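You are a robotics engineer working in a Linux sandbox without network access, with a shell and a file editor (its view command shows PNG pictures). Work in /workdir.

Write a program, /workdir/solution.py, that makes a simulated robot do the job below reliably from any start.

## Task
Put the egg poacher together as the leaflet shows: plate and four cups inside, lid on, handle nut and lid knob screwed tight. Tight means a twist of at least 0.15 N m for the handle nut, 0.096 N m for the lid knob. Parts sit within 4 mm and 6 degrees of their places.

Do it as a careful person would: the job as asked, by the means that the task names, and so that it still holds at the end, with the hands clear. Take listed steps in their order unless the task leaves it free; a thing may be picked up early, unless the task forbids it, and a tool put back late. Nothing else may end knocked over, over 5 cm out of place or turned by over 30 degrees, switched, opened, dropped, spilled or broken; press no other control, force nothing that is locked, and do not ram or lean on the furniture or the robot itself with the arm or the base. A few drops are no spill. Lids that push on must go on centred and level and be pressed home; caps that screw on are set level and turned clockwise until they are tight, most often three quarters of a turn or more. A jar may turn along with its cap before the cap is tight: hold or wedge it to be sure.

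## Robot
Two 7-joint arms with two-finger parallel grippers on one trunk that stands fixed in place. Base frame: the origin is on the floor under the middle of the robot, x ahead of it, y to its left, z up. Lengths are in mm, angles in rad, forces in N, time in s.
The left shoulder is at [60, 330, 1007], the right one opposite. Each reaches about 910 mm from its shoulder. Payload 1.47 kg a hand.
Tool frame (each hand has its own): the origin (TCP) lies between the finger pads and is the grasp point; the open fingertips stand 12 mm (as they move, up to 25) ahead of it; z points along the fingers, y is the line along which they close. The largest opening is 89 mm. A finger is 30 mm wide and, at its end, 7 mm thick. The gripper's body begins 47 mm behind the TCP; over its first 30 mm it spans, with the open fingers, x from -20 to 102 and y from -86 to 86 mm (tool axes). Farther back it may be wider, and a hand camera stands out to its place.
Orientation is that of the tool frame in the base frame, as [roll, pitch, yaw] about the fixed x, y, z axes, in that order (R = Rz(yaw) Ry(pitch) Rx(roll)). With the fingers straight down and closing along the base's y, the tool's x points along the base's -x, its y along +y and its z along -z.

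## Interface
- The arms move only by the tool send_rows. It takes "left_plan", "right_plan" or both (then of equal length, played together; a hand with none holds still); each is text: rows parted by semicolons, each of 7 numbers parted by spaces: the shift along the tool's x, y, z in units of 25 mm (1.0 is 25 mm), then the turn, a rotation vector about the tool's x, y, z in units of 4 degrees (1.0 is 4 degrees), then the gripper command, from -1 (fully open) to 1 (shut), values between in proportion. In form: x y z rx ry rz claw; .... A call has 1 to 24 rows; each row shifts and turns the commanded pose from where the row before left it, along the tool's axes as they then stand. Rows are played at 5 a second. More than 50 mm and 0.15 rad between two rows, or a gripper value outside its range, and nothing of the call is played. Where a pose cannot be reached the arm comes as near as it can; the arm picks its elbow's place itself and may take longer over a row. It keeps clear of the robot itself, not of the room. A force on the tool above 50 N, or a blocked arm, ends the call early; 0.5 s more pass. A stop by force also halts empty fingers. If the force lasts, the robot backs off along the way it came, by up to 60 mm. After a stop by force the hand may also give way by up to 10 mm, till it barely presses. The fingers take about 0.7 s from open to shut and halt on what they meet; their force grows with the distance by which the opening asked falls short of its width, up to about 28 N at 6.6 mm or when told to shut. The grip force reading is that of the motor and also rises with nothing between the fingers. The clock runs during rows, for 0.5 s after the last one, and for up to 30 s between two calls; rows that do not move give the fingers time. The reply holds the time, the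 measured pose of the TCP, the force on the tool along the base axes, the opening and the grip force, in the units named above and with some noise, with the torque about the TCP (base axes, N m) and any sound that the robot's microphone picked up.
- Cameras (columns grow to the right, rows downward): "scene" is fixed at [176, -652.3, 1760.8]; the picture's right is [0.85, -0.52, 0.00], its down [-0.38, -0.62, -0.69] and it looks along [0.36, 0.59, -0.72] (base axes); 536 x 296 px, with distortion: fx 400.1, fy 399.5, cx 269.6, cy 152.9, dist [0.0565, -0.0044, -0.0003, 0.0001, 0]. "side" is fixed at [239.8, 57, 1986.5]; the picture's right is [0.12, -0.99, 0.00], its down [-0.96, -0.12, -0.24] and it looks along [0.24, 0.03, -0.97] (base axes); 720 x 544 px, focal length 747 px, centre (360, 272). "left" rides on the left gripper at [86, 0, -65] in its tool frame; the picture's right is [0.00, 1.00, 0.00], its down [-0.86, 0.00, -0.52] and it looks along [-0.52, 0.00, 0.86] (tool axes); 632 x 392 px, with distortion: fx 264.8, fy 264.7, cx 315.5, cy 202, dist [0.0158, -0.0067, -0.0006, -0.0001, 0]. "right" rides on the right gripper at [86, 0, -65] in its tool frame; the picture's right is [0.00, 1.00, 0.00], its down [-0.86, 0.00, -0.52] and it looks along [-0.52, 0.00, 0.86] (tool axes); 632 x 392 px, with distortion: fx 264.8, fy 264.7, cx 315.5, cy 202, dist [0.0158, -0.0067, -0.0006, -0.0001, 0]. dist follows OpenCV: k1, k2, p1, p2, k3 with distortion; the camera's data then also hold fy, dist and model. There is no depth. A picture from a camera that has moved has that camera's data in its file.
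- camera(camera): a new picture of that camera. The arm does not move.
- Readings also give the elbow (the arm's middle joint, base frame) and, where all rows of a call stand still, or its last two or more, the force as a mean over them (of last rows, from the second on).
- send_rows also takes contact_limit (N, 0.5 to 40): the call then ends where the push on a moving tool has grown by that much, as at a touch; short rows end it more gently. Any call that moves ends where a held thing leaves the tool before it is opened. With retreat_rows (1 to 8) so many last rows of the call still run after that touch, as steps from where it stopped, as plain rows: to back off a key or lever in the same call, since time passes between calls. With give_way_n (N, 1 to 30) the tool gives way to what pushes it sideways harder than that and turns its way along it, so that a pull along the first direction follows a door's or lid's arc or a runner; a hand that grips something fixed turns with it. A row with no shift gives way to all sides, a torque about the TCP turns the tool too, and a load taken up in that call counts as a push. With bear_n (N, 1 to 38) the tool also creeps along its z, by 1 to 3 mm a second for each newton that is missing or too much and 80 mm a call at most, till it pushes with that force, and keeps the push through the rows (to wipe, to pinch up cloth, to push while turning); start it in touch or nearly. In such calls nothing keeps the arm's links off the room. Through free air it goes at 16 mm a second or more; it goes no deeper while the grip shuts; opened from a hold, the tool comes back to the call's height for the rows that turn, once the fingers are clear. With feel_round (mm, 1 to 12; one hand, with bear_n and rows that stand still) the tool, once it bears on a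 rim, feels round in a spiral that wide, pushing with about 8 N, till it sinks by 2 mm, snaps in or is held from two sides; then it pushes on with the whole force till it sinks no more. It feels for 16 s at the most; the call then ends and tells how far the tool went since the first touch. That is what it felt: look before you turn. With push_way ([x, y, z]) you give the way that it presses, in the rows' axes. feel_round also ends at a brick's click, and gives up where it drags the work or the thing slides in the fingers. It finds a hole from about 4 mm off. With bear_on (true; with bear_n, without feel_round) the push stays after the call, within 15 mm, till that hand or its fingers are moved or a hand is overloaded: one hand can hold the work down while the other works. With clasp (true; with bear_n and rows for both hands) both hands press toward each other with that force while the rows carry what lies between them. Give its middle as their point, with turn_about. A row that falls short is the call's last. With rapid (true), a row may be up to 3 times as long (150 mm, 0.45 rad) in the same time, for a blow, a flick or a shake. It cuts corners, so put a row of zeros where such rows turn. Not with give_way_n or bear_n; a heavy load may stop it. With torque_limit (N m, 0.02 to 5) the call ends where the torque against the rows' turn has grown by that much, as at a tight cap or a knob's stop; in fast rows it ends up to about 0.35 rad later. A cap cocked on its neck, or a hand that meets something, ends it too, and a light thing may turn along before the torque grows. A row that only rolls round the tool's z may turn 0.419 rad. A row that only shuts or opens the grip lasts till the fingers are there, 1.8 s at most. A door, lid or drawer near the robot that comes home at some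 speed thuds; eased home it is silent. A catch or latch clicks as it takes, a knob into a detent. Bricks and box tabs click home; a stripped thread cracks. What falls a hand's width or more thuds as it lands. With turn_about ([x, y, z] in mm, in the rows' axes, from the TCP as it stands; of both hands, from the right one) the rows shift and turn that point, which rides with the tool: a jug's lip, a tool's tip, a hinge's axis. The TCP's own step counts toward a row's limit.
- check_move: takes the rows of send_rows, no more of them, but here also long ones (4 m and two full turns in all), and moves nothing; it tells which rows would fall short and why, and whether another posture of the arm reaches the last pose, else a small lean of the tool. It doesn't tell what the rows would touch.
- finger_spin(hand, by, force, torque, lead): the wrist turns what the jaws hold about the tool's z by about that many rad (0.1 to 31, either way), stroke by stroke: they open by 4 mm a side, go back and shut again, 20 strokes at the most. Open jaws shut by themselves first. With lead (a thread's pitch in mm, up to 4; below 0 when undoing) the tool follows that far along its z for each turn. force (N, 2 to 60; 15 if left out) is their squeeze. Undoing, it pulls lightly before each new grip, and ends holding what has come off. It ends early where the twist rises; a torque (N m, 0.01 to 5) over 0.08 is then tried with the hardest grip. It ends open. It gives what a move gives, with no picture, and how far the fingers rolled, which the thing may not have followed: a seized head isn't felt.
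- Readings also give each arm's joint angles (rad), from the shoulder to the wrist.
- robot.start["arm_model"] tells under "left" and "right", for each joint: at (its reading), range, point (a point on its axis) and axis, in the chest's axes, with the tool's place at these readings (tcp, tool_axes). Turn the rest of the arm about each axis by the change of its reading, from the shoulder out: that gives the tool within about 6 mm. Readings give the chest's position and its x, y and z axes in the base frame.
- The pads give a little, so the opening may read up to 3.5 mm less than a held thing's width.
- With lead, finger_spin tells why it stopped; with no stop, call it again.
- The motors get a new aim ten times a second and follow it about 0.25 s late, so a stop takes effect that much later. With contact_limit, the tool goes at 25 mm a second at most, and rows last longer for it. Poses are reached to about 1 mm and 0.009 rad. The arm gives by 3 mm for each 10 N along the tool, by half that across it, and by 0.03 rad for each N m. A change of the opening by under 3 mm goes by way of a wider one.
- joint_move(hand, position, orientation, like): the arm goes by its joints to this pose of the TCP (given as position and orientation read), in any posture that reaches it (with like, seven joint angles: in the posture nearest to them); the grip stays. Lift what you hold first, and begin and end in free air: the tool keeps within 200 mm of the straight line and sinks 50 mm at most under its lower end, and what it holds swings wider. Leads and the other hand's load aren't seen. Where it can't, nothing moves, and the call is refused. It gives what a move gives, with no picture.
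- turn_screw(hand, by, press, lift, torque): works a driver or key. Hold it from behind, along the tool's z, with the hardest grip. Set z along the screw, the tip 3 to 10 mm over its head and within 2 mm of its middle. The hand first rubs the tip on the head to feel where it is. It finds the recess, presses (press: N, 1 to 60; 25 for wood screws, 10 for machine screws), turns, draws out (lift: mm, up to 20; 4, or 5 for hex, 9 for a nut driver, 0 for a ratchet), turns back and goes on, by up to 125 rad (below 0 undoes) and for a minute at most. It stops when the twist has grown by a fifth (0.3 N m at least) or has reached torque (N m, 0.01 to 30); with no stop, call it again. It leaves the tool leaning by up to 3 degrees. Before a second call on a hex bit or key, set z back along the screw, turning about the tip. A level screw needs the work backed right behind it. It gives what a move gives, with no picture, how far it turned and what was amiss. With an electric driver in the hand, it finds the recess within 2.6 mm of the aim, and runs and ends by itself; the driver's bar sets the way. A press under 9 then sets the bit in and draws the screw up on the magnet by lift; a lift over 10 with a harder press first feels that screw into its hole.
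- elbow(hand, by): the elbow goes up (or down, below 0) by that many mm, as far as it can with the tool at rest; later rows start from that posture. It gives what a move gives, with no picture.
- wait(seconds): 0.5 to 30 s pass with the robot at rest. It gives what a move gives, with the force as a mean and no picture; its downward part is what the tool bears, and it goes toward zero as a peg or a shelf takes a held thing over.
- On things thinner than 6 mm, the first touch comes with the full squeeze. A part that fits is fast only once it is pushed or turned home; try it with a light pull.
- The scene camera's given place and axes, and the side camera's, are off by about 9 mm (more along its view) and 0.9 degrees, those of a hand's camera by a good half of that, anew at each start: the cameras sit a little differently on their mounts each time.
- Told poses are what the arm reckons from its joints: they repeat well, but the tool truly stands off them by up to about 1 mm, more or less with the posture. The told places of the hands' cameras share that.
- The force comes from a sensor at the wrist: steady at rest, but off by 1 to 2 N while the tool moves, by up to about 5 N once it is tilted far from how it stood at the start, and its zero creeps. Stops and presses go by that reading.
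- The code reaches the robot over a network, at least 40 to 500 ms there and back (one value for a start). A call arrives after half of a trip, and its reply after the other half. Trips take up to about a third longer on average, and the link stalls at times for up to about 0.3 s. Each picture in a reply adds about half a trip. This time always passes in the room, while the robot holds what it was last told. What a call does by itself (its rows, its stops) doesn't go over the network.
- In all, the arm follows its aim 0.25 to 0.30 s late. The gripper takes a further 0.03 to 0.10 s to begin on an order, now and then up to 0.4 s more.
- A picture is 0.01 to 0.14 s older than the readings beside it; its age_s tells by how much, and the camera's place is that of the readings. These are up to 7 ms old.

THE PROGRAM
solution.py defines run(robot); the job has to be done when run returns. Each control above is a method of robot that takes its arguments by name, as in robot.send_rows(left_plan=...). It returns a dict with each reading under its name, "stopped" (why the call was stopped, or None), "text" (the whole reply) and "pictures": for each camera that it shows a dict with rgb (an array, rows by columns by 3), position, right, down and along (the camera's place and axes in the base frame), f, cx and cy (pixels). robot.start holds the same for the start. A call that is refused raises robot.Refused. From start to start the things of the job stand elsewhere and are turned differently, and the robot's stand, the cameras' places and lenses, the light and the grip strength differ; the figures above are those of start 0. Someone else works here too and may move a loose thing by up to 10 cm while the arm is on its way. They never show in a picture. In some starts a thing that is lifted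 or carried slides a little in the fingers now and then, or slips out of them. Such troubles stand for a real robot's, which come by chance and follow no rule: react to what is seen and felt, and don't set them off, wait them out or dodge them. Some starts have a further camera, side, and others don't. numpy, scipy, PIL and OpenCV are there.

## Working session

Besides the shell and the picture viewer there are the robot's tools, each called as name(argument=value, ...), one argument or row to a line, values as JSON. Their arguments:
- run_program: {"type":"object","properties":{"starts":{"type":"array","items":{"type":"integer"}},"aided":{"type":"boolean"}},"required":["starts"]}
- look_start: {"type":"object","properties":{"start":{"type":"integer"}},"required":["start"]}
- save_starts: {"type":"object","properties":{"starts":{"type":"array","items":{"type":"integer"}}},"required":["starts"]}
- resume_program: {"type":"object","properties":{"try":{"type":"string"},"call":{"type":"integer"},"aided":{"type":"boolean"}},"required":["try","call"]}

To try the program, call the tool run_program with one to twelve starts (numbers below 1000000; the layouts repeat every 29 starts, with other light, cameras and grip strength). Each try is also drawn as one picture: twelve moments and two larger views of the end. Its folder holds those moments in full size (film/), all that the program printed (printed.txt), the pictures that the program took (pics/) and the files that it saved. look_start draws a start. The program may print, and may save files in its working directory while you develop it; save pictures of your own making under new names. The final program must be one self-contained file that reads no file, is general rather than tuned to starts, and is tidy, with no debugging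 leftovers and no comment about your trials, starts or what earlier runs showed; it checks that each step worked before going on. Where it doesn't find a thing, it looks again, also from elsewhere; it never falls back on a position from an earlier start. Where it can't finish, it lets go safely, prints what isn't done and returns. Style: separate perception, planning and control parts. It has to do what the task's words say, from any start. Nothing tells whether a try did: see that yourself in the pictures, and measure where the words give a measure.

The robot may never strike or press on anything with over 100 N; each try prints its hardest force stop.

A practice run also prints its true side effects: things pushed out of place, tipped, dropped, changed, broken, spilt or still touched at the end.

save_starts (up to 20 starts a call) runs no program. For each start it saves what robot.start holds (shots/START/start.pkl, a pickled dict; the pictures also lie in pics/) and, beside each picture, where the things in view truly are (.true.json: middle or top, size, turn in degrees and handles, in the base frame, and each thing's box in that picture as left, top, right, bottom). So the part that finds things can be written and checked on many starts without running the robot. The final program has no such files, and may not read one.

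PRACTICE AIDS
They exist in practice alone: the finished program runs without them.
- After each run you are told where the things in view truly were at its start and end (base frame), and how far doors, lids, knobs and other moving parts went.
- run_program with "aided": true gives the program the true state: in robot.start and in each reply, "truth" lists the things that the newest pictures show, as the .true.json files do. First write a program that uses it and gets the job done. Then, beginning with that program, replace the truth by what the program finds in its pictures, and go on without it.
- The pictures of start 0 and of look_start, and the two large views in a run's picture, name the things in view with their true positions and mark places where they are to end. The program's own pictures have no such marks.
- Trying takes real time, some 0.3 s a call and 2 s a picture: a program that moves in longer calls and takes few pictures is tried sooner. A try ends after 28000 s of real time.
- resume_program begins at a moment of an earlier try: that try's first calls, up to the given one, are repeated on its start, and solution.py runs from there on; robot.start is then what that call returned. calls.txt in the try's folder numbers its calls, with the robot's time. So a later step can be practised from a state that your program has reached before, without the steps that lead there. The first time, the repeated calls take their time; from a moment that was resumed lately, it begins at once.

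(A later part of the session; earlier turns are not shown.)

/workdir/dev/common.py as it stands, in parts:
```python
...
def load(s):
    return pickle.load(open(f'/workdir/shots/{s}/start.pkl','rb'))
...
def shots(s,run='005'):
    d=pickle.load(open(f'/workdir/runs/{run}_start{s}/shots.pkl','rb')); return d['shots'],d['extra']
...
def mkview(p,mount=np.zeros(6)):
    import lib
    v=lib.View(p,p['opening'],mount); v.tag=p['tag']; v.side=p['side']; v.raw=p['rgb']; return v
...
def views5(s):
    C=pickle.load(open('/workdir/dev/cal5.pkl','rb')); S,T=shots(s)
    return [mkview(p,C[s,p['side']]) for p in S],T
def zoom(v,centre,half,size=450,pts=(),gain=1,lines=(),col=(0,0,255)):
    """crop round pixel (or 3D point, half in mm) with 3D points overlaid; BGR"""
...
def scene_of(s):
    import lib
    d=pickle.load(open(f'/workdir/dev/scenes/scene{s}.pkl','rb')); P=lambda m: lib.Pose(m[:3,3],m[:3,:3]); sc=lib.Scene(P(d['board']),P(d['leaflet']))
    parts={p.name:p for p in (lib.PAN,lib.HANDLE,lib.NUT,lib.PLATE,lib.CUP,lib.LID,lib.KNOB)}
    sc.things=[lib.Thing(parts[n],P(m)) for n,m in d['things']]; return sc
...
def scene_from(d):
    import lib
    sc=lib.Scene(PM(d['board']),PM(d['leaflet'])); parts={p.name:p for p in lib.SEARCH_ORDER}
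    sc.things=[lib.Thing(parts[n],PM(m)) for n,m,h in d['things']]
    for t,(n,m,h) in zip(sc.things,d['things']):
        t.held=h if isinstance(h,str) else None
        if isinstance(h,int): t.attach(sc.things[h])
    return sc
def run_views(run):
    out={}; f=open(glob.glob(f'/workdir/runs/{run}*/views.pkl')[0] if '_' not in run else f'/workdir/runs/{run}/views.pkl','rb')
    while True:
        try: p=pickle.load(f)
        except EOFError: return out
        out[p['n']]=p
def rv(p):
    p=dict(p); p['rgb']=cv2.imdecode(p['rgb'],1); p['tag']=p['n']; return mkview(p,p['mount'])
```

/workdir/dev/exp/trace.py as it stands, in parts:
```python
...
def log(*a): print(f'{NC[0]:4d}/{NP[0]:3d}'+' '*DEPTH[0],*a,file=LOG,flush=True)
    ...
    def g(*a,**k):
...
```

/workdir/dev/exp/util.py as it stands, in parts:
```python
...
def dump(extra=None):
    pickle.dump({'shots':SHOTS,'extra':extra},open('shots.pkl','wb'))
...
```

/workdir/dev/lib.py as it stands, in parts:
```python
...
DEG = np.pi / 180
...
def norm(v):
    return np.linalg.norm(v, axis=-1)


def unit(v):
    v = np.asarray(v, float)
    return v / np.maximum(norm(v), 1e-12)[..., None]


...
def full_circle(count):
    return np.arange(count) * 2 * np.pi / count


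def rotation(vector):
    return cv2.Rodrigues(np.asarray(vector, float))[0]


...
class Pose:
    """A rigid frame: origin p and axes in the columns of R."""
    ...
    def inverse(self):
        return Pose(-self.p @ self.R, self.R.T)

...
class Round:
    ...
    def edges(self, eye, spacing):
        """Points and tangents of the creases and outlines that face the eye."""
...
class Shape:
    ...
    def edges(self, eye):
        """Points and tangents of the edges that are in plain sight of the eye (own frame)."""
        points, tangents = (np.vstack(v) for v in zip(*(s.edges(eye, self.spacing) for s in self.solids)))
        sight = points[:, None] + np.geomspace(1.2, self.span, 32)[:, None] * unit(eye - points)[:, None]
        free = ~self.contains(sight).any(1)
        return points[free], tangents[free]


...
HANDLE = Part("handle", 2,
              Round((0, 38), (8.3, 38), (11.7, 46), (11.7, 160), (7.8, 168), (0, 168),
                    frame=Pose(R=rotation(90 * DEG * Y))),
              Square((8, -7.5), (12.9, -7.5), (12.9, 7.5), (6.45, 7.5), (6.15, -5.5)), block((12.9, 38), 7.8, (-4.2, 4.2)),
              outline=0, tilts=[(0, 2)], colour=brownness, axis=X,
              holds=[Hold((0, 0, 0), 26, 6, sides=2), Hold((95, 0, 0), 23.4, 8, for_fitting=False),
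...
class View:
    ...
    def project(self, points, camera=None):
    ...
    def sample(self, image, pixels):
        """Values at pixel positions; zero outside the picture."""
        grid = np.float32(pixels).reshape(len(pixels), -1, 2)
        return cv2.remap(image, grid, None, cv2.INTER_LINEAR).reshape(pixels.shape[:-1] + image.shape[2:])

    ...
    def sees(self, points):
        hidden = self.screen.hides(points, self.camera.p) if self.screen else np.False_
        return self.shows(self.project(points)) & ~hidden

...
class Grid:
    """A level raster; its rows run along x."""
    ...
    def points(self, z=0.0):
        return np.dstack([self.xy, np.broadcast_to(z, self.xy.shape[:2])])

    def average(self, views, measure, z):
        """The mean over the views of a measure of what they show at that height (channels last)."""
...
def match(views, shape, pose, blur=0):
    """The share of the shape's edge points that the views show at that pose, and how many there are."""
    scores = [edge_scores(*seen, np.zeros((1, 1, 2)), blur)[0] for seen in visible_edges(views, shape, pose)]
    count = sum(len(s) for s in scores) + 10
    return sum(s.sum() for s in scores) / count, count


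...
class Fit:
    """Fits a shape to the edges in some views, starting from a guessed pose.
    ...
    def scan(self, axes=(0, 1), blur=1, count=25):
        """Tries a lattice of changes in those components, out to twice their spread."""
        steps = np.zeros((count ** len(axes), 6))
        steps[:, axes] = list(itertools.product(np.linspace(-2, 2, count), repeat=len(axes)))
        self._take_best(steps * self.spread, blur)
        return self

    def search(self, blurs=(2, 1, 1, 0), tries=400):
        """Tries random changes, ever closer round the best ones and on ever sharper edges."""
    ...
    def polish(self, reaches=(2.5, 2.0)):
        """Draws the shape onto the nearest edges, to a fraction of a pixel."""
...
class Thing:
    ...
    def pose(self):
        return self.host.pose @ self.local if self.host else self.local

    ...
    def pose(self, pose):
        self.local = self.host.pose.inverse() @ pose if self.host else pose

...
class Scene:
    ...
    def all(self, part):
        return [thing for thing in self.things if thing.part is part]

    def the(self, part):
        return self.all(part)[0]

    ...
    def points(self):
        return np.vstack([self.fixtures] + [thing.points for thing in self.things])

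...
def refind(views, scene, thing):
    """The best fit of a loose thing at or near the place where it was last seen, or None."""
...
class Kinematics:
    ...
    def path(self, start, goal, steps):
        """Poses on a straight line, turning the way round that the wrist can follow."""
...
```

```bash
cd /workdir/dev; export OMP_NUM_THREADS=1 OPENBLAS_NUM_THREADS=1; cat mont.py; cat > /tmp/a.py <<'E'
import sys; sys.path.insert(0,'/workdir/dev')
from lib import *; from common import *
rows=[]
for run,ns in (('022_start51',(19,20,21)),('022_start43',(24,25,26))):
    V=run_views(run); ims=[]
    for n in ns:
        p=V[n]; v=rv(p); sc=scene_from(p['state']); h=sc.the(HANDLE)
        ims.append(zoom(v,h.pose@(10*X),45,420,gain=1.0))
    rows.append(np.hstack(ims))
cv2.imwrite('/tmp/a.png',np.vstack(rows))
E
python3 /tmp/a.py
```

```text
import sys, cv2, numpy as np, os
def mont(files,out,cols=3,w=632,crop=None):
    ims=[]
    for f in files:
        im=cv2.imread(f) if isinstance(f,str) else f
        if crop: im=im[crop[1]:crop[3],crop[0]:crop[2]]
        im=cv2.resize(im,(w,int(round(w*im.shape[0]/im.shape[1]))),interpolation=cv2.INTER_CUBIC if w>im.shape[1] else cv2.INTER_AREA)
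        if isinstance(f,str): cv2.putText(im,os.path.basename(f)[:-4],(4,16),0,0.5,(0,0,255),1)
        ims.append(im)
    h=max(i.shape[0] for i in ims)
    ims=[np.pad(i,((0,h-i.shape[0]),(0,0),(0,0))) for i in ims]
    while len(ims)%cols: ims.append(np.zeros_like(ims[0]))
    cv2.imwrite(out,np.vstack([np.hstack(ims[i:i+cols]) for i in range(0,len(ims),cols)]))
if __name__=='__main__':
    a=sys.argv[1:]
    crop=None
    if ',' in a[3]: crop=[int(x) for x in a.pop(3).split(',')]
    mont(a[3:],a[0],int(a[1]),int(a[2]),crop)
```

View /tmp/a.png

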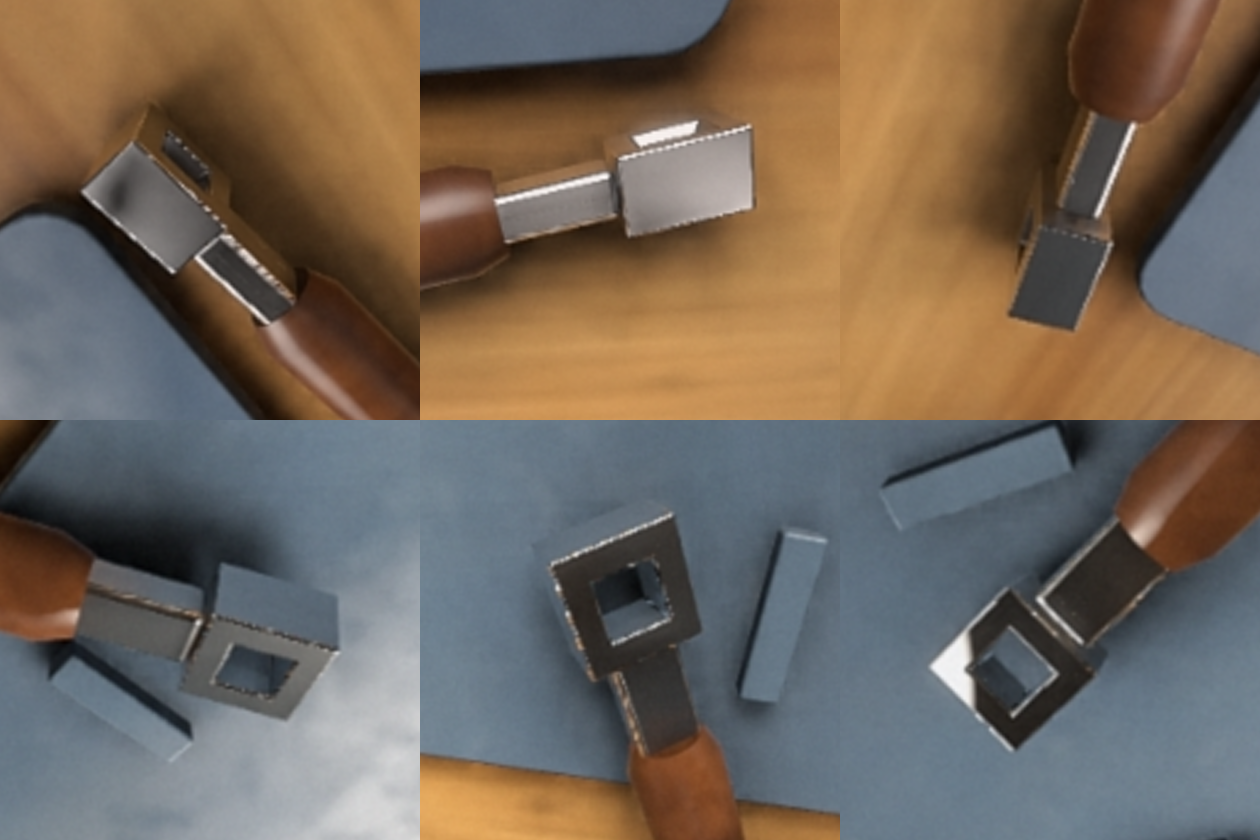

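```bash
cd /workdir/dev; export OMP_NUM_THREADS=1 OPENBLAS_NUM_THREADS=1; cat > cases.py <<'E'
"""collects close-up cases (refind calls) from traced runs into cases.pkl"""
import re,glob,pickle,os
from common import *
out=pickle.load(open('cases.pkl','rb')) if os.path.exists('cases.pkl') else {}
for d in sorted(glob.glob('/workdir/runs/*/views.pkl')):
    run=d.split('/')[-2]
    if any(k[0]==run for k in out): continue
    V=run_views(run)
    for l in open(d.replace('views.pkl','log.txt')):
        m=re.match(r'\s*\d+/\s*(\d+)\s+= refind (handle nut|handle|cup|plate|lid knob|lid) ',l)
        if m:
            n=int(m[1])
            if all(k in V for k in (n-2,n-1,n)): out[run,n,m[2]]=[V[k] for k in (n-2,n-1,n)]
pickle.dump(out,open('cases.pkl','wb'))
from collections import Counter
print(Counter(k[2] for k in out))
E
python3 cases.py; ls -la cases.pkl
cat > t_handle.py <<'E'
import sys,time
import lib
from lib import *; from common import *
C=pickle.load(open('cases.pkl','rb')); ims=[]; out={}
for (run,n,name),P in C.items():
    if name!='handle': continue
    vs=[rv(p) for p in P]; sc=scene_from(P[-1]['state']); h=sc.the(HANDLE)
    t0=time.time(); f=refind(vs,sc,h); T=[t for t in P[-1]['truth'] or [] if t['name']=='pan handle']
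    if f is None or not T: print(run,n,'none',T); continue
    t=T[0]; out[run,n]=f.pose.matrix
    print(run,n,'s%.2f'%f.score,'tilt %.0f/%d'%(f.pose.tilt/DEG,t['tilt']),f.pose@HANDLE.middle-t['centre'],'%.0fs'%(time.time()-t0),flush=True)
pickle.dump(out,open('handle_fits.pkl','wb'))
E
python3 t_handle.py
```

```text
< truncated: earlier output is in /tmp/bash_jobs.1000/9353d7b2d618/stdout >
20/17 [0.22 0.46 0.78] 5s
017_start1 160 s0.56 tilt 18/17 [-0.63  0.18  0.99] 4s
017_start1 165 s0.55 tilt 16/17 [0.28 0.42 0.75] 4s
017_start1 170 s0.55 tilt 16/17 [0.03 0.93 0.76] 4s
017_start1 175 s0.55 tilt 16/17 [-0.19  0.3   0.8 ] 5s
017_start1 180 s0.56 tilt 18/17 [0.09 0.62 0.9 ] 5s
017_start18 18 s0.44 tilt 20/17 [-0.03  0.38  0.48] 5s
017_start18 23 s0.49 tilt 18/17 [-0.2   0.61  0.71] 5s
017_start18 37 s0.41 tilt 18/17 [-0.64 -0.01  0.5 ] 5s
017_start18 42 s0.48 tilt 19/17 [-0.57  0.44  0.75] 6s
017_start18 47 s0.52 tilt 18/17 [-0.69  0.75  0.67] 4s
017_start18 52 s0.47 tilt 19/17 [-0.58  0.35  0.64] 5s
017_start18 57 s0.43 tilt 19/17 [-0.84  0.3   0.45] 5s
017_start18 62 s0.47 tilt 20/17 [-0.4   0.69  0.4 ] 5s
017_start18 67 s0.43 tilt 19/17 [-0.86  0.56  0.59] 5s
017_start18 72 s0.48 tilt 19/17 [-0.34  0.01  0.36] 4s
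017_start18 77 s0.52 tilt 18/17 [-1.02 -0.25  0.92] 6s
017_start18 82 s0.52 tilt 17/17 [-0.25 -0.43  0.61] 5s
017_start18 87 s0.52 tilt 17/17 [-0.54  0.05  0.75] 5s
017_start18 92 s0.53 tilt 17/17 [-1.05  0.62  0.83] 5s
017_start18 97 s0.46 tilt 19/17 [-0.94 -0.19  0.57] 4s
017_start18 102 s0.47 tilt 20/17 [-0.54 -0.02  0.23] 4s
017_start18 107 s0.45 tilt 19/17 [-0.79  0.51  0.17] 4s
017_start18 112 s0.43 tilt 19/17 [-0.39  0.35  0.41] 5s
017_start18 117 s0.47 tilt 19/17 [-1.03 -0.28  0.49] 5s
017_start18 122 s0.49 tilt 18/17 [-0.36  0.45  0.92] 5s
017_start18 127 s0.51 tilt 18/17 [-0.29 -0.01  0.74] 4s
017_start18 132 s0.52 tilt 18/17 [-0.67  0.51  0.61] 5s
017_start18 137 s0.52 tilt 18/17 [-0.96 -0.11  0.75] 4s
017_start2 16 s0.46 tilt 0/0 [1.52 0.12 0.44] 5s
021_start16 21 s0.52 tilt 6/6 [-0.14  0.05  0.33] 6s
021_start17 16 s0.53 tilt 0/0 [-0.68  0.68 -0.29] 7s
021_start7 21 s0.52 tilt 23/22 [ 0.44 -0.05  0.02] 5s
021_start7 26 s0.47 tilt 19/17 [ 0.65 -0.2   0.46] 8s
022_start30 31 s0.46 tilt 155/155 [0.73 0.46 0.18] 6s
022_start30 39 s0.50 tilt 18/17 [1.16 1.62 0.92] 5s
022_start30 45 s0.49 tilt 18/17 [0.47 0.85 0.74] 6s
022_start30 54 s0.49 tilt 19/17 [0.76 1.15 0.81] 7s
022_start30 63 s0.49 tilt 19/17 [1.2  0.47 0.7 ] 9s
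022_start30 68 s0.48 tilt 20/17 [0.15 0.44 0.85] 7s
022_start30 77 s0.51 tilt 19/17 [0.74 0.89 0.68] 6s
022_start30 86 s0.49 tilt 19/17 [0.9  0.68 0.59] 7s
022_start30 91 s0.46 tilt 18/17 [1.16 1.01 0.43] 5s
022_start30 100 s0.49 tilt 18/17 [0.56 0.72 0.73] 5s
022_start30 105 s0.33 tilt 18/17 [ 0.27  0.8  -0.25] 19s
022_start30 108 s0.46 tilt 18/17 [ 1.93 -1.66  1.43] 5s
022_start30 117 s0.47 tilt 19/17 [0.65 0.52 0.46] 5s
022_start30 122 s0.47 tilt 19/17 [1.02 0.57 0.75] 5s
022_start31 16 s0.46 tilt 2/0 [-0.35  0.53 -0.06] 5s
022_start33 16 s0.50 tilt 0/0 [ 0.59 -0.37 -0.26] 5s
022_start34 21 s0.50 tilt 25/25 [ 0.39 -1.09  0.2 ] 5s
022_start34 27 s0.51 tilt 17/17 [ 0.42 -0.79  0.67] 5s
022_start34 35 s0.54 tilt 17/17 [ 0.3  -0.43  0.46] 5s
022_start34 44 s0.52 tilt 18/17 [ 0.11 -1.19  0.66] 5s
022_start34 53 s0.54 tilt 17/17 [ 0.34 -1.06  0.44] 5s
022_start34 62 s0.49 tilt 18/17 [ 0.51 -0.47  0.56] 5s
022_start34 67 s0.51 tilt 18/17 [ 0.45 -0.95  0.83] 5s
022_start34 76 s0.53 tilt 17/17 [ 0.64 -0.99  0.62] 5s
022_start34 85 s0.52 tilt 18/17 [-0.11 -0.49  0.39] 5s
022_start34 90 s0.50 tilt 18/17 [ 0.12 -1.12  0.67] 4s
022_start42 26 s0.47 tilt 162/163 [ 0.53 -0.09  0.44] 4s
022_start42 34 s0.50 tilt 18/17 [-1.84 -0.15  0.31] 5s
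022_start43 26 s0.43 tilt 160/20 [-0.47  0.23 -0.1 ] 5s
022_start43 34 s0.41 tilt 162/163 [ 0.35 -0.48  0.68] 5s
022_start43 42 s0.42 tilt 13/17 [ 0.45  0.78 -0.18] 5s
022_start43 46 s0.42 tilt 17/17 [ 0.58  1.39 -0.08] 13s
022_start43 49 s0.40 tilt 13/17 [0.47 1.45 0.73] 5s
022_start43 58 s0.46 tilt 18/17 [-0.32 -0.67  0.68] 5s
022_start43 67 s0.45 tilt 17/17 [-0.33 -0.49  0.5 ] 5s
022_start43 76 s0.44 tilt 18/17 [-0.22 -1.04  0.24] 5s
022_start43 85 s0.44 tilt 18/17 [-0.24 -0.33  0.51] 5s
022_start43 94 s0.46 tilt 18/17 [ 0.01 -0.29  0.58] 4s
022_start43 103 s0.41 tilt 18/17 [-0.21 -0.74  0.36] 5s
022_start47 21 s0.43 tilt 21/17 [ 1.76 -0.06  0.88] 5s
Still running in the background as job /tmp/bash_jobs.1000/9353d7b2d618 (pid 5316).
```

```bash
while [ ! -f /tmp/bash_jobs.1000/9353d7b2d618/rc ]; do sleep 5; done; awk '{split($5,a,"/"); d=a[1]-a[2]; if (d>3||d<-3) print}' /tmp/bash_jobs.1000/9353d7b2d618/stdout; cd /workdir/dev; export OMP_NUM_THREADS=1 OPENBLAS_NUM_THREADS=1; cat > t_eye.py <<'E'
from lib import *; from common import *
import os
if not os.path.exists('eyes.pkl'):
    C=pickle.load(open('cases.pkl','rb')); F=pickle.load(open('handle_fits.pkl','rb')); E=[]
    for (run,n),m in F.items():
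        P=C[run,n,'handle']; t=[t for t in P[-1]['truth'] if t['name']=='pan handle'][0]
        E.append((f'{run[9:]}/{n}',[dict(p,rgb=cv2.imdecode(p['rgb'],1),tag=0,state=None,truth=None) for p in P],m,t['tilt']))
    Cal=pickle.load(open('cal5.pkl','rb'))
    for s in S5:
        S,T=shots(s); t=[t for t in T if t['name']=='pan handle'][0]
        P=[dict(p,mount=Cal[s,p['side']]) for p in S if not isinstance(p['tag'],str) and norm(p['tag'][1]-t['centre'])<1]
        if P: E.append((f'o{s}',P,scene_of(s).the(HANDLE).pose.matrix,t['tilt']))
    pickle.dump(E,open('eyes.pkl','wb'))
E=pickle.load(open('eyes.pkl','rb'))
seen={}; tiles=[]
for name,P,m,tilt in E:
    key=(name.split('/')[0],tilt>60); seen[key]=seen.get(key,0)+1
    if seen[key]>1: continue
    pose=PM(m); row=[]
    for p in P[:3]:
        v=mkview(p,p['mount']); face=np.sign(pose.z@(v.camera.p-pose.p)); g=Grid((-15,-15),(15,15),0.3).points(7.5*face)
        im=np.uint8(v.sample(v.raw,v.project(pose@g)))[...,::-1].copy(); cv2.putText(im,'%.1f'%abs(pose.z@unit(v.camera.p-pose.p)),(2,96),0,0.35,(0,255,0)); row.append(im)
    while len(row)<3: row.append(0*row[0])
    im=np.pad(np.hstack(row),((12,2),(0,8),(0,0))); cv2.putText(im,f'{name} t{tilt:.0f}',(2,10),0,0.4,(0,255,255)); tiles.append((tilt>60,im))
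tiles=[t for _,t in sorted(tiles,key=lambda e:e[0])]
while len(tiles)%5: tiles.append(0*tiles[0])
cv2.imwrite('/tmp/a.png',np.vstack([np.hstack(tiles[i:i+5]) for i in range(0,len(tiles),5)]))
E
python3 t_eye.py
```

```text
-rw-r--r-- 1 agent agent 253829165 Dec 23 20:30 cases.pkl
017_start1 50 s0.48 tilt 23/17 [-0.23  0.55  0.75] 3s
017_start1 55 s0.36 tilt 50/17 [-5.11 -4.03 -0.15] 12s
017_start1 58 s0.36 tilt 176/17 [-5.04 -2.64 -2.88] 10s
017_start1 61 s0.37 tilt 112/17 [-5.24 -3.58 -1.62] 11s
017_start1 77 s0.32 tilt 67/17 [ 24.67 -43.68  -0.94] 8s
017_start1 88 s0.49 tilt 21/17 [-0.03  0.25  1.17] 5s
017_start1 103 s0.37 tilt 125/17 [-4.88 -3.85  0.29] 15s
017_start1 106 s0.34 tilt 179/17 [-4.81 -1.74 -1.66] 10s
017_start1 109 s0.34 tilt 70/17 [-5.11 -2.15 -1.73] 12s
017_start1 125 s0.38 tilt 30/17 [ 2.1  -0.04  0.35] 4s
017_start1 135 s0.47 tilt 23/17 [ 0.89 -0.33 -0.38] 5s
022_start43 26 s0.43 tilt 160/20 [-0.47  0.23 -0.1 ] 5s
022_start43 42 s0.42 tilt 13/17 [ 0.45  0.78 -0.18] 5s
022_start43 49 s0.40 tilt 13/17 [0.47 1.45 0.73] 5s
022_start47 21 s0.43 tilt 21/17 [ 1.76 -0.06  0.88] 5s
022_start47 26 s0.45 tilt 21/17 [ 1.18 -0.13  0.45] 5s
022_start51 21 s0.30 tilt 115/90 [-2.38  0.19  0.43] 18s
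```

View /tmp/a.png

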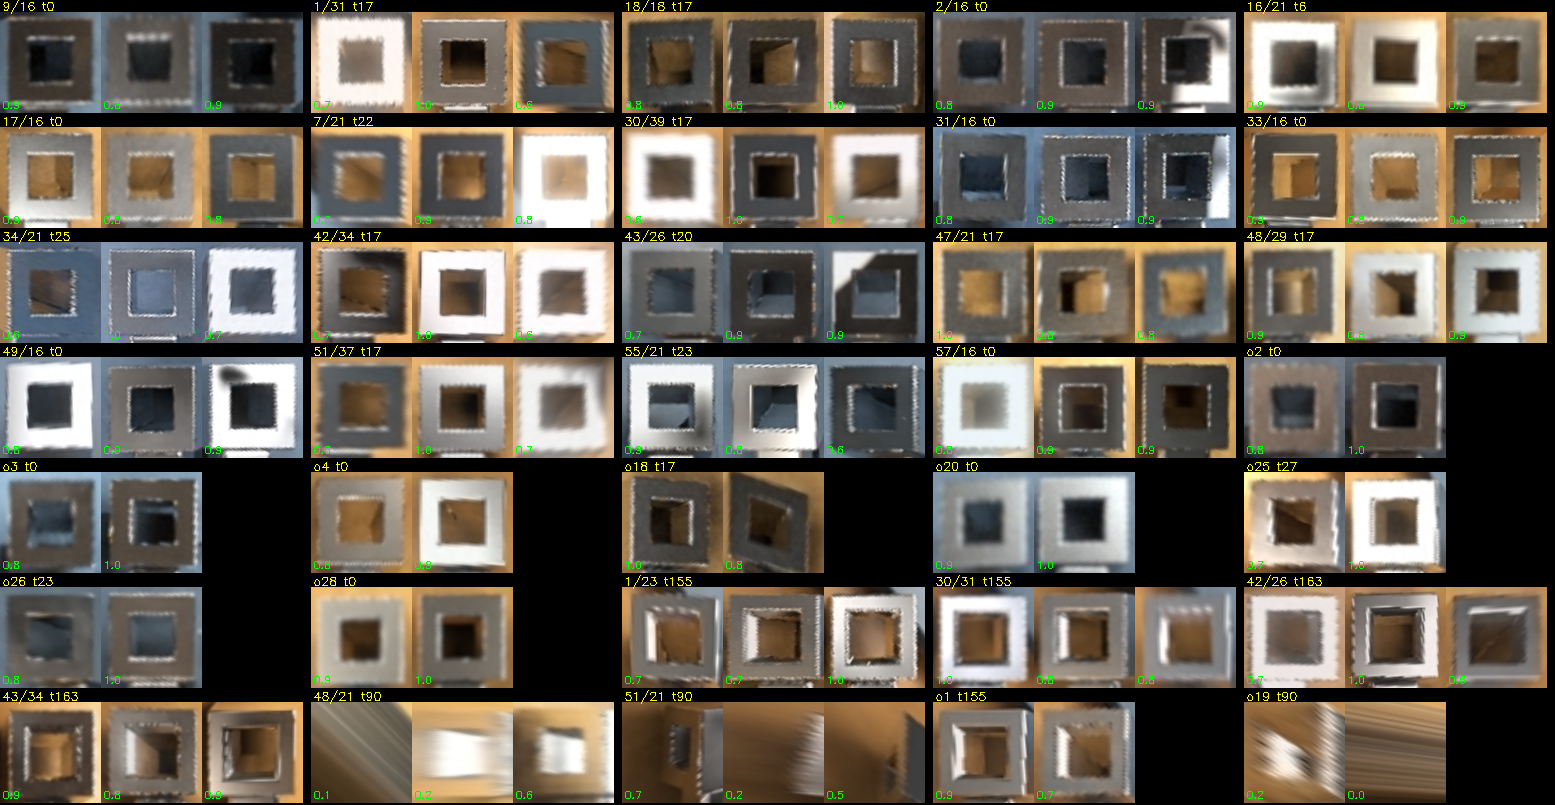

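```bash
cd /workdir/dev; export OMP_NUM_THREADS=1 OPENBLAS_NUM_THREADS=1; cat > t_eye2.py <<'E'
from lib import *; from common import *
E=pickle.load(open('eyes.pkl','rb'))
def old(views,pose):
    votes=0;w=0
    for view, face in itertools.product(views, (1, -1)):
        facing = face * pose.z @ unit(view.camera.p - pose.p)
        strips = Grid((5.5, -4), (10.5, 4), 1).points(7.5 * face)
        points = pose @ np.array([strips @ rotation(Z * angle) for angle in full_circle(4)])
        if facing > 0.35 and view.sees(points[:, 0, 0]).all():
            colours = view.sample(view.rgb, view.project(points)).mean(2)
            unlike_face = norm(colours - colours[:, -1:])
            votes += facing * (np.mean(unlike_face[:, 2] / (unlike_face.max(1) + 5)));w+=facing
    return votes/max(w,1e-6)
def sides(views,pose,raw=False):
    r=np.arange(5,11.01,0.25)
    for view, face in itertools.product(views, (1, -1)):
        facing = face * pose.z @ unit(view.camera.p - pose.p)
        strips = Grid((5, -5), (11, 5), 0.25).points(7.5 * face)
        points = pose @ np.array([strips @ rotation(Z * angle) for angle in full_circle(4)])
        if facing > 0.35 and view.sees(points[:, 0, 0]).all():
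            yield facing,r,view.sample(np.float32(view.raw) if raw else view.rgb, view.project(points))
def centroid(views,pose,lo=5.5,hi=10,p=1,raw=False):
    out=[];w=[]
    for facing,r,c in sides(views,pose,raw):
        c=np.sqrt(c+10); g=norm(np.diff(c,axis=1).mean(2))**p; m=(r[1:]+r[:-1])/2; k=(m>lo)&(m<hi)
        out.append(((g[:,k]*m[k]).sum(1)/g[:,k].sum(1)).mean()); w.append(facing**2)
    return np.average(out,weights=w) if w else 0
def outer(views,pose,th=0.4,raw=False,ref=10):
    out=[];w=[]
    for facing,r,c in sides(views,pose,raw):
        k=r<=ref; c=np.sqrt(c[:,k]+10); u=np.median(norm(c-c[:,-1:]),2); u=np.maximum.accumulate(u[:,::-1],1)[:,::-1]
        e=r[0]+0.25*np.clip(u/(u[:,:1]+0.1)/(2*th),0,1).sum(1)
        out.append(e.mean()); w.append(facing**2)
    return np.average(out,weights=w) if w else 0
D=[(name,[mkview(p,p['mount']) for p in P],PM(m),t) for name,P,m,t in E]
D=[d for d in D if abs(d[3]-90)>20 and min(abs(d[2].tilt/DEG-d[3]),abs(180-d[2].tilt/DEG-d[3]))<8]
for label,f in dict(old=old,cen=centroid,cen2=lambda v,p:centroid(v,p,p=2),cenraw=lambda v,p:centroid(v,p,raw=True),cen6=lambda v,p:centroid(v,p,6,9.75,raw=True),outer=outer,outer25=lambda v,p:outer(v,p,.25),outraw=lambda v,p:outer(v,p,.3,True)).items():
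  for single in (0,1):
    R=[(f(vs,pose),name,t) for name,V,pose,t in D for vs in ([[v] for v in V] if single else [V])]
    a=np.array(sorted(r[0] for r in R if r[2]<90 and r[0])); b=np.array(sorted(r[0] for r in R if r[2]>90 and r[0]))
    print(label,'top %.2f+-%.2f'%(a.mean(),a.std()),a[-3:],'under %.2f+-%.2f'%(b.mean(),b.std()),b[:3],'sep %.1f'%((b.mean()-a.mean())/(a.std()+b.std())))
E
python3 t_eye2.py
```

```text
old top 0.27+-0.08 [0.41 0.41 0.56] under 0.65+-0.04 [0.6  0.61 0.64] sep 3.2
old top 0.27+-0.12 [0.61 0.64 0.84] under 0.65+-0.10 [0.41 0.52 0.55] sep 1.7
cen top 6.82+-0.14 [7.17 7.18 7.33] under 7.68+-0.13 [7.52 7.61 7.62] sep 3.2
cen top 6.83+-0.20 [7.39 7.82 8.28] under 7.70+-0.17 [7.39 7.47 7.53] sep 2.3
cen2 top 6.63+-0.16 [7.01 7.02 7.3 ] under 7.69+-0.18 [7.46 7.57 7.61] sep 3.1
cen2 top 6.65+-0.23 [7.29 7.94 8.44] under 7.71+-0.23 [7.32 7.39 7.42] sep 2.3
cenraw top 6.79+-0.13 [7.1  7.14 7.24] under 7.70+-0.15 [7.5  7.61 7.64] sep 3.2
cenraw top 6.80+-0.19 [7.28 7.69 8.22] under 7.72+-0.19 [7.38 7.39 7.5 ] sep 2.4
cen6 top 6.94+-0.13 [7.26 7.34 7.37] under 7.81+-0.12 [7.65 7.72 7.8 ] sep 3.5
cen6 top 6.95+-0.19 [7.45 7.75 8.3 ] under 7.83+-0.16 [7.55 7.56 7.71] sep 2.6
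outer top 7.17+-0.22 [7.55 7.67 7.75] under 8.29+-0.17 [8.1  8.11 8.21] sep 2.9
outer top 7.19+-0.30 [7.96 7.97 8.  ] under 8.30+-0.27 [7.83 7.88 7.94] sep 1.9
outer25 top 7.56+-0.23 [8.  8.1 8.1] under 8.70+-0.14 [8.49 8.56 8.7 ] sep 3.1
outer25 top 7.58+-0.33 [8.44 8.45 8.5 ] under 8.71+-0.23 [8.32 8.34 8.47] sep 2.0
outraw top 7.39+-0.22 [7.78 7.84 7.89] under 8.54+-0.15 [8.3  8.42 8.55] sep 3.2
outraw top 7.39+-0.31 [8.18 8.2  8.35] under 8.56+-0.24 [8.15 8.2  8.28] sep 2.1
```

```bash
cd /workdir/dev; export OMP_NUM_THREADS=1 OPENBLAS_NUM_THREADS=1; cat > /tmp/a.py <<'E'
import sys; sys.path.insert(0,'/workdir/dev')
from lib import *; from common import *
E={e[0]:e for e in pickle.load(open('/workdir/dev/eyes.pkl','rb'))}
rows=[]
for k in ('1/55','1/77','1/125'):
    name,P,m,t=E[k]; ims=[]
    for p in P:
        v=mkview(p,p['mount']); pose=PM(m); pts,_=HANDLE.edges(pose.inverse()@v.camera.p)
        ims.append(zoom(v,pose@(20*X),80,330,pts=pose@pts[::2]))
    rows.append(np.hstack(ims))
cv2.imwrite('/tmp/a.png',np.vstack(rows))
E
python3 /tmp/a.py
```

```text
(no output)
```

View /tmp/a.png

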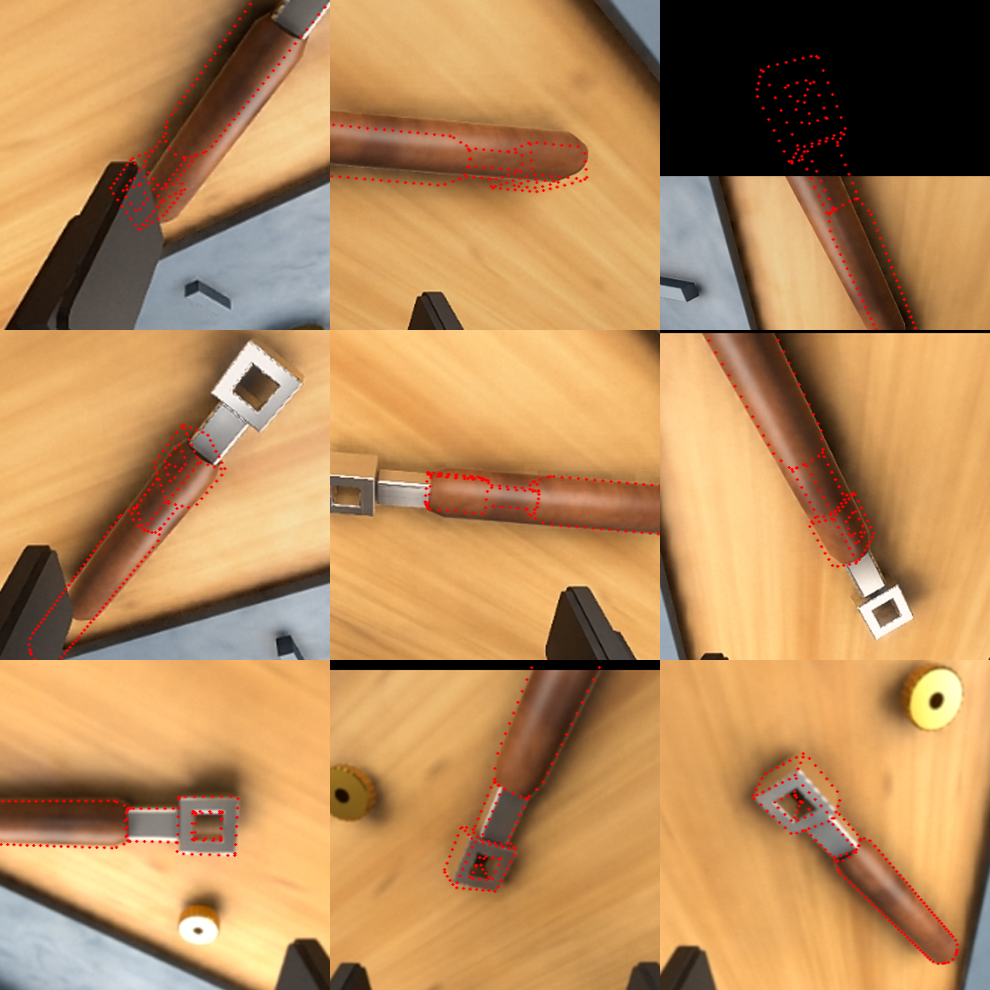

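```bash
cd /workdir/runs; grep -h -c "" /dev/null; for f in 016*/log.txt 017*/log.txt 021*/log.txt 022*/log.txt; do echo "$f: $(grep TROUBLE $f | sed 's/.*TROUBLE //' | sort | uniq -c | tr '\n' ';' | sed 's/  */ /g')"; done; grep -B3 "slipped out" 021*/log.txt 022*/log.txt 017*/log.txt | cut -c1-150 | head -60
```

```text
0
016_start9/log.txt:  1 the lid knob did not come tight;
017_start1/log.txt:  1 the handle slipped out of the fingers; 1 the right arm did not get where it was sent;
017_start18/log.txt:  1 the right arm did not get where it was sent;
017_start2/log.txt:  1 the handle nut does not sit right; 1 the handle nut was not found;
021_start16/log.txt: 
021_start17/log.txt: 
021_start7/log.txt: 
021_start9/log.txt: 
022_start30/log.txt:  8 the handle has shifted too far in the fingers;
022_start31/log.txt: 
022_start33/log.txt:  1 joint_move was refused: it found no way there; nothing moved;
022_start34/log.txt:  6 the handle has shifted too far in the fingers; 1 the handle slipped out of the fingers;
022_start42/log.txt: 
022_start43/log.txt:  6 the handle has shifted too far in the fingers; 1 the handle is not where it was;
022_start47/log.txt:  7 the handle has shifted too far in the fingers; 1 the handle slipped out of the fingers;
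022_start48/log.txt: 
022_start49/log.txt:  1 the handle slipped out of the fingers; 1 the lid knob slipped out of the fingers;
022_start51/log.txt:  1 the cup is not where it was;
022_start55/log.txt:  8 the handle has shifted too far in the fingers;
022_start57/log.txt:  1 the cup has shifted too far in the fingers; 1 the handle has shifted too far in the fingers;
022_start34/log.txt- 115/ 32   = track handle fit [ 496.7 -569.3  751.7] y120 t16.9 s0.47 n224 ch[ 0.3  0.2 -0. ][ 0.   0.  -0.1] c0.56 | err [ 0.6 -0
022_start34/log.txt- 121/ 32  = grasp  op 26.0 local [ 0.3 -0.  -0.3] 
022_start34/log.txt- 124/ 32    . send_rows {} row 1 (right hand): the held thing left the tool   p [ 490.8 -571.7  799.8] F [-0.9, -1.6, 0.5] Tz 0.02
022_start34/log.txt: 124/ 32  TROUBLE the handle slipped out of the fingers
--
022_start47/log.txt-  79/ 23  = grasp  op 23.1 local [-0.  -0.1  0.7] 
022_start47/log.txt-  80/ 23 put_down right handle [ 500.  -357.6  751.9] y90 t0.0
022_start47/log.txt-  82/ 23    . send_rows {} row 1 (right hand): the held thing left the tool   p [ 516.3 -326.3  799.2] F [0.7, 0.3, 1.2] Tz -0.01 
022_start47/log.txt:  82/ 23  TROUBLE the handle slipped out of the fingers
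--
022_start49/log.txt-  51/ 18   = track handle fit [ 635.4 -254.2  762.4] y-119 t0.0 s0.58 n267 ch[-0.7 -0.3  0. ][-0.   0.  -0.1] c0.73 | err [0.5 0.2
022_start49/log.txt-  55/ 18  = grasp  op 26.1 local [-0.2  0.  -0.3] 
022_start49/log.txt-  58/ 18    . send_rows {} row 2 (right hand): the held thing left the tool   p [ 636.4 -254.7  820.2] F [0.2, 0.2, 2.0] Tz -0.02 
022_start49/log.txt:  58/ 18  TROUBLE the handle slipped out of the fingers
--
022_start49/log.txt- 585/132  = grasp  op 37.1 local [-0.3  0.1 -0.1] 
022_start49/log.txt- 588/132    . send_rows {} row 14 (left hand): the held thing left the tool   p [590.9 142.3 923.7] F [0.3, -1.7, 0.6] Tz -0.03 op
022_start49/log.txt- 588/132    SOUND heard: thud
022_start49/log.txt: 588/132  TROUBLE the lid knob slipped out of the fingers
--
017_start1/log.txt- 323/ 74  = grasp  op 23.2 local [ 0.1  0.2 -0.4] 
017_start1/log.txt- 324/ 74   . send_rows {} row 4 (left hand): the held thing left the tool   p [ 478.9 -155.9  787.5] F [1.7, 1.0, -0.2] Tz 0.0 op 0
017_start1/log.txt- 324/ 74 put_down left handle [421.2 -32.8 750.5] y-60 t0.0
017_start1/log.txt: 326/ 74  TROUBLE the handle slipped out of the fingers
```

```bash
cd /workdir/dev; export OMP_NUM_THREADS=1 OPENBLAS_NUM_THREADS=1; grep -n "_check" /workdir/runs/022_start49/log.txt | cut -c1-80; cat > /tmp/a.py <<'E'
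import sys,re; sys.path.insert(0,'/workdir/dev')
from lib import *; from common import *
run='022_start49'; V=run_views(run)
ns=[int(re.match(r'\s*\d+/\s*(\d+)',l)[1]) for l in open(f'/workdir/runs/{run}/log.txt') if '= _check' in l]
ims=[cv2.resize(rv(V[n-k]).raw[...,::-1],None,fx=0.75,fy=0.75,interpolation=cv2.INTER_AREA) for n in (ns[1],ns[4],ns[-1]) for k in (0,1,2)]
cv2.imwrite('/tmp/a.png',np.vstack([np.hstack(ims[i:i+3]) for i in (0,3,6)]))
E
python3 /tmp/a.py
```

```text
37: 109/ 30  = _check handle  misfit [0.1 2.1 7.4] 
68: 217/ 48  = _check handle nut  misfit [ 0.4 -0.2  0.5] 
82: 269/ 60  = _check plate  misfit [0.6 0.5 0.6] 
105: 354/ 77  = _check cup  misfit [ 0.6 -0.3  1. ] 
118: 393/ 86  = _check cup  misfit [ 0.5 -0.4  1.1] 
141: 467/103  = _check cup  misfit [ 0.2 -0.2  0.4] 
155: 515/115  = _check cup  misfit [ 0.4 -0.2  0.4] 
169: 563/127  = _check lid  misfit [0.1 0.1 0.4] 
198: 662/149  = _check lid knob  misfit [0.2 0.6 0.6] 
```

View /tmp/a.png

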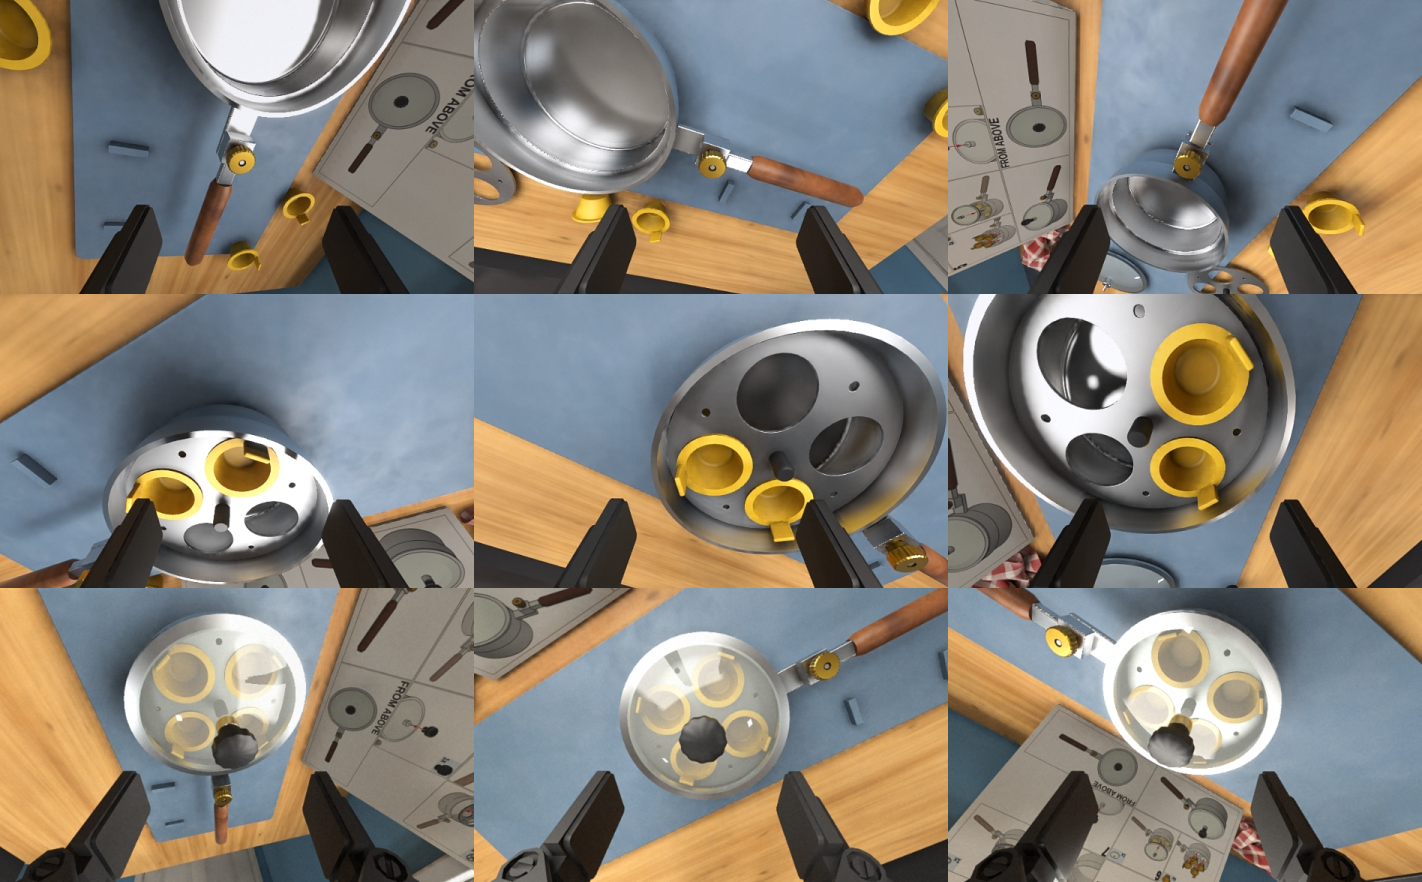

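```bash
cd /workdir/dev; export OMP_NUM_THREADS=1 OPENBLAS_NUM_THREADS=1; head -1 /tmp/bash_jobs.1000/9353d7b2d618/stdout; cat > /tmp/a.py <<'E'
import sys; sys.path.insert(0,'/workdir/dev')
from lib import *; from common import *
E={e[0]:e for e in pickle.load(open('/workdir/dev/eyes.pkl','rb'))}
rows=[]
for k in ('51/21','48/21','o19','1/125','43/42','47/21'):
    name,P,m,t=E[k]; vs=[mkview(p,p['mount']) for p in P]; pose=PM(m)
    body=Fit(vs,HANDLE.body,pose,(1.5,1.5,2,2,2,2)).search().polish().pose
    roll=np.arctan2(body.y[2],body.z[2]); base=body@Pose(R=rotation(-roll*X)); o=[]
    for r in range(-45,135,15):
        p=base@Pose(R=rotation(r*DEG*X)); s0=match(vs,HANDLE.features,p,1)[0]
        f=Fit(vs,HANDLE.features,p,(2,0.7,0.7,5,0.5,0.5),p).search().polish(); q=f.pose
        o.append('%d:%.2f>%.0f:%.2f'%(r,s0,np.arctan2(q.y[2],q.z[2])/DEG,f.score))
    print(k,t,' '.join(o))
E
python3 /tmp/a.py
```

```text
Counter({'handle': 130, 'cup': 64, 'handle nut': 30, 'lid knob': 13, 'plate': 10, 'lid': 10})
51/21 90 -45:0.14>-48:0.15 -30:0.09>-18:0.13 -15:0.08>-2:0.11 0:0.13>11:0.13 15:0.15>18:0.15 30:0.14>36:0.15 45:0.10>37:0.15 60:0.07>52:0.10 75:0.07>91:0.13 90:0.06>101:0.13 105:0.10>107:0.15 120:0.15>121:0.15
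48/21 90 -45:0.11>-31:0.16 -30:0.17>-18:0.19 -15:0.13>-16:0.19 0:0.12>-10:0.15 15:0.16>23:0.15 30:0.14>30:0.16 45:0.13>40:0.17 60:0.15>82:0.25 75:0.18>87:0.34 90:0.37>89:0.36 105:0.21>90:0.35 120:0.04>98:0.25
o19 90 -45:0.08>-33:0.15 -30:0.14>-28:0.17 -15:0.10>-14:0.12 0:0.11>4:0.12 15:0.11>22:0.16 30:0.14>35:0.14 45:0.13>39:0.16 60:0.10>67:0.22 75:0.15>91:0.37 90:0.37>92:0.38 105:0.17>92:0.32 120:0.05>120:0.12
1/125 17 -45:0.20>-42:0.21 -30:0.21>-23:0.20 -15:0.22>-20:0.21 0:0.14>8:0.18 15:0.17>14:0.19 30:0.17>25:0.16 45:0.20>41:0.18 60:0.24>60:0.23 75:0.14>63:0.22 90:0.06>100:0.12 105:0.12>122:0.15 120:0.12>124:0.16
43/42 17 -45:0.14>-48:0.14 -30:0.13>-31:0.13 -15:0.14>1:0.24 0:0.23>6:0.27 15:0.23>13:0.32 30:0.16>20:0.30 45:0.12>22:0.29 60:0.13>66:0.14 75:0.13>78:0.16 90:0.14>83:0.17 105:0.13>100:0.12 120:0.14>127:0.12
47/21 17 -45:0.22>-24:0.38 -30:0.30>-22:0.40 -15:0.39>-21:0.40 0:0.25>-13:0.33 15:0.20>10:0.19 30:0.19>29:0.19 45:0.17>40:0.19 60:0.12>55:0.13 75:0.13>76:0.16 90:0.17>96:0.22 105:0.11>97:0.22 120:0.13>131:0.16
```

```bash
cd /workdir/dev; export OMP_NUM_THREADS=1 OPENBLAS_NUM_THREADS=1; cat > /tmp/a.py <<'E'
import sys; sys.path.insert(0,'/workdir/dev')
from lib import *; from common import *
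E={e[0]:e for e in pickle.load(open('/workdir/dev/eyes.pkl','rb'))}
rows=[]
for k in ('51/21','1/125'):
    name,P,m,t=E[k]; vs=[mkview(p,p['mount']) for p in P]; pose=PM(m)
    body=Fit(vs,HANDLE.body,pose,(1.5,1.5,2,2,2,2)).search().polish().pose
    roll=np.arctan2(body.y[2],body.z[2]); base=body@Pose(R=rotation(-roll*X)); o=[]; F=[]
    for r in range(-45,135,15):
        p=base@Pose(R=rotation(r*DEG*X))
        f=Fit(vs,HANDLE.features,p,(2,3,3,5,0.5,0.5),p).scan((0,1,2),count=11).search().polish(); q=f.pose; F.append(f)
        o.append('%d>%.0f:%.2f'%(r,np.arctan2(q.y[2],q.z[2])/DEG,f.score))
    f=max(F,key=lambda f:f.score); print(k,t,' '.join(o),f.change)
    rows.append(np.hstack([zoom(v,pose@(50*X),90,450,pts=body@HANDLE.edges(body.inverse()@v.camera.p)[0][::2]) for v in vs]))
cv2.imwrite('/tmp/a.png',np.vstack(rows))
E
python3 /tmp/a.py
```

```text
51/21 90 -45>-58:0.20 -30>-29:0.19 -15>-17:0.18 0>4:0.13 15>16:0.14 30>32:0.16 45>37:0.15 60>69:0.21 75>91:0.31 90>92:0.32 105>103:0.21 120>120:0.20 [ 0.08 -6.21  6.03  0.03  0.01  0.  ]
1/125 17 -45>-41:0.22 -30>-32:0.26 -15>-15:0.26 0>-2:0.30 15>19:0.34 30>20:0.34 45>46:0.22 60>61:0.23 75>72:0.17 90>85:0.22 105>100:0.18 120>121:0.15 [ 0.03  3.5  -9.97  0.07 -0.01 -0.01]
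```

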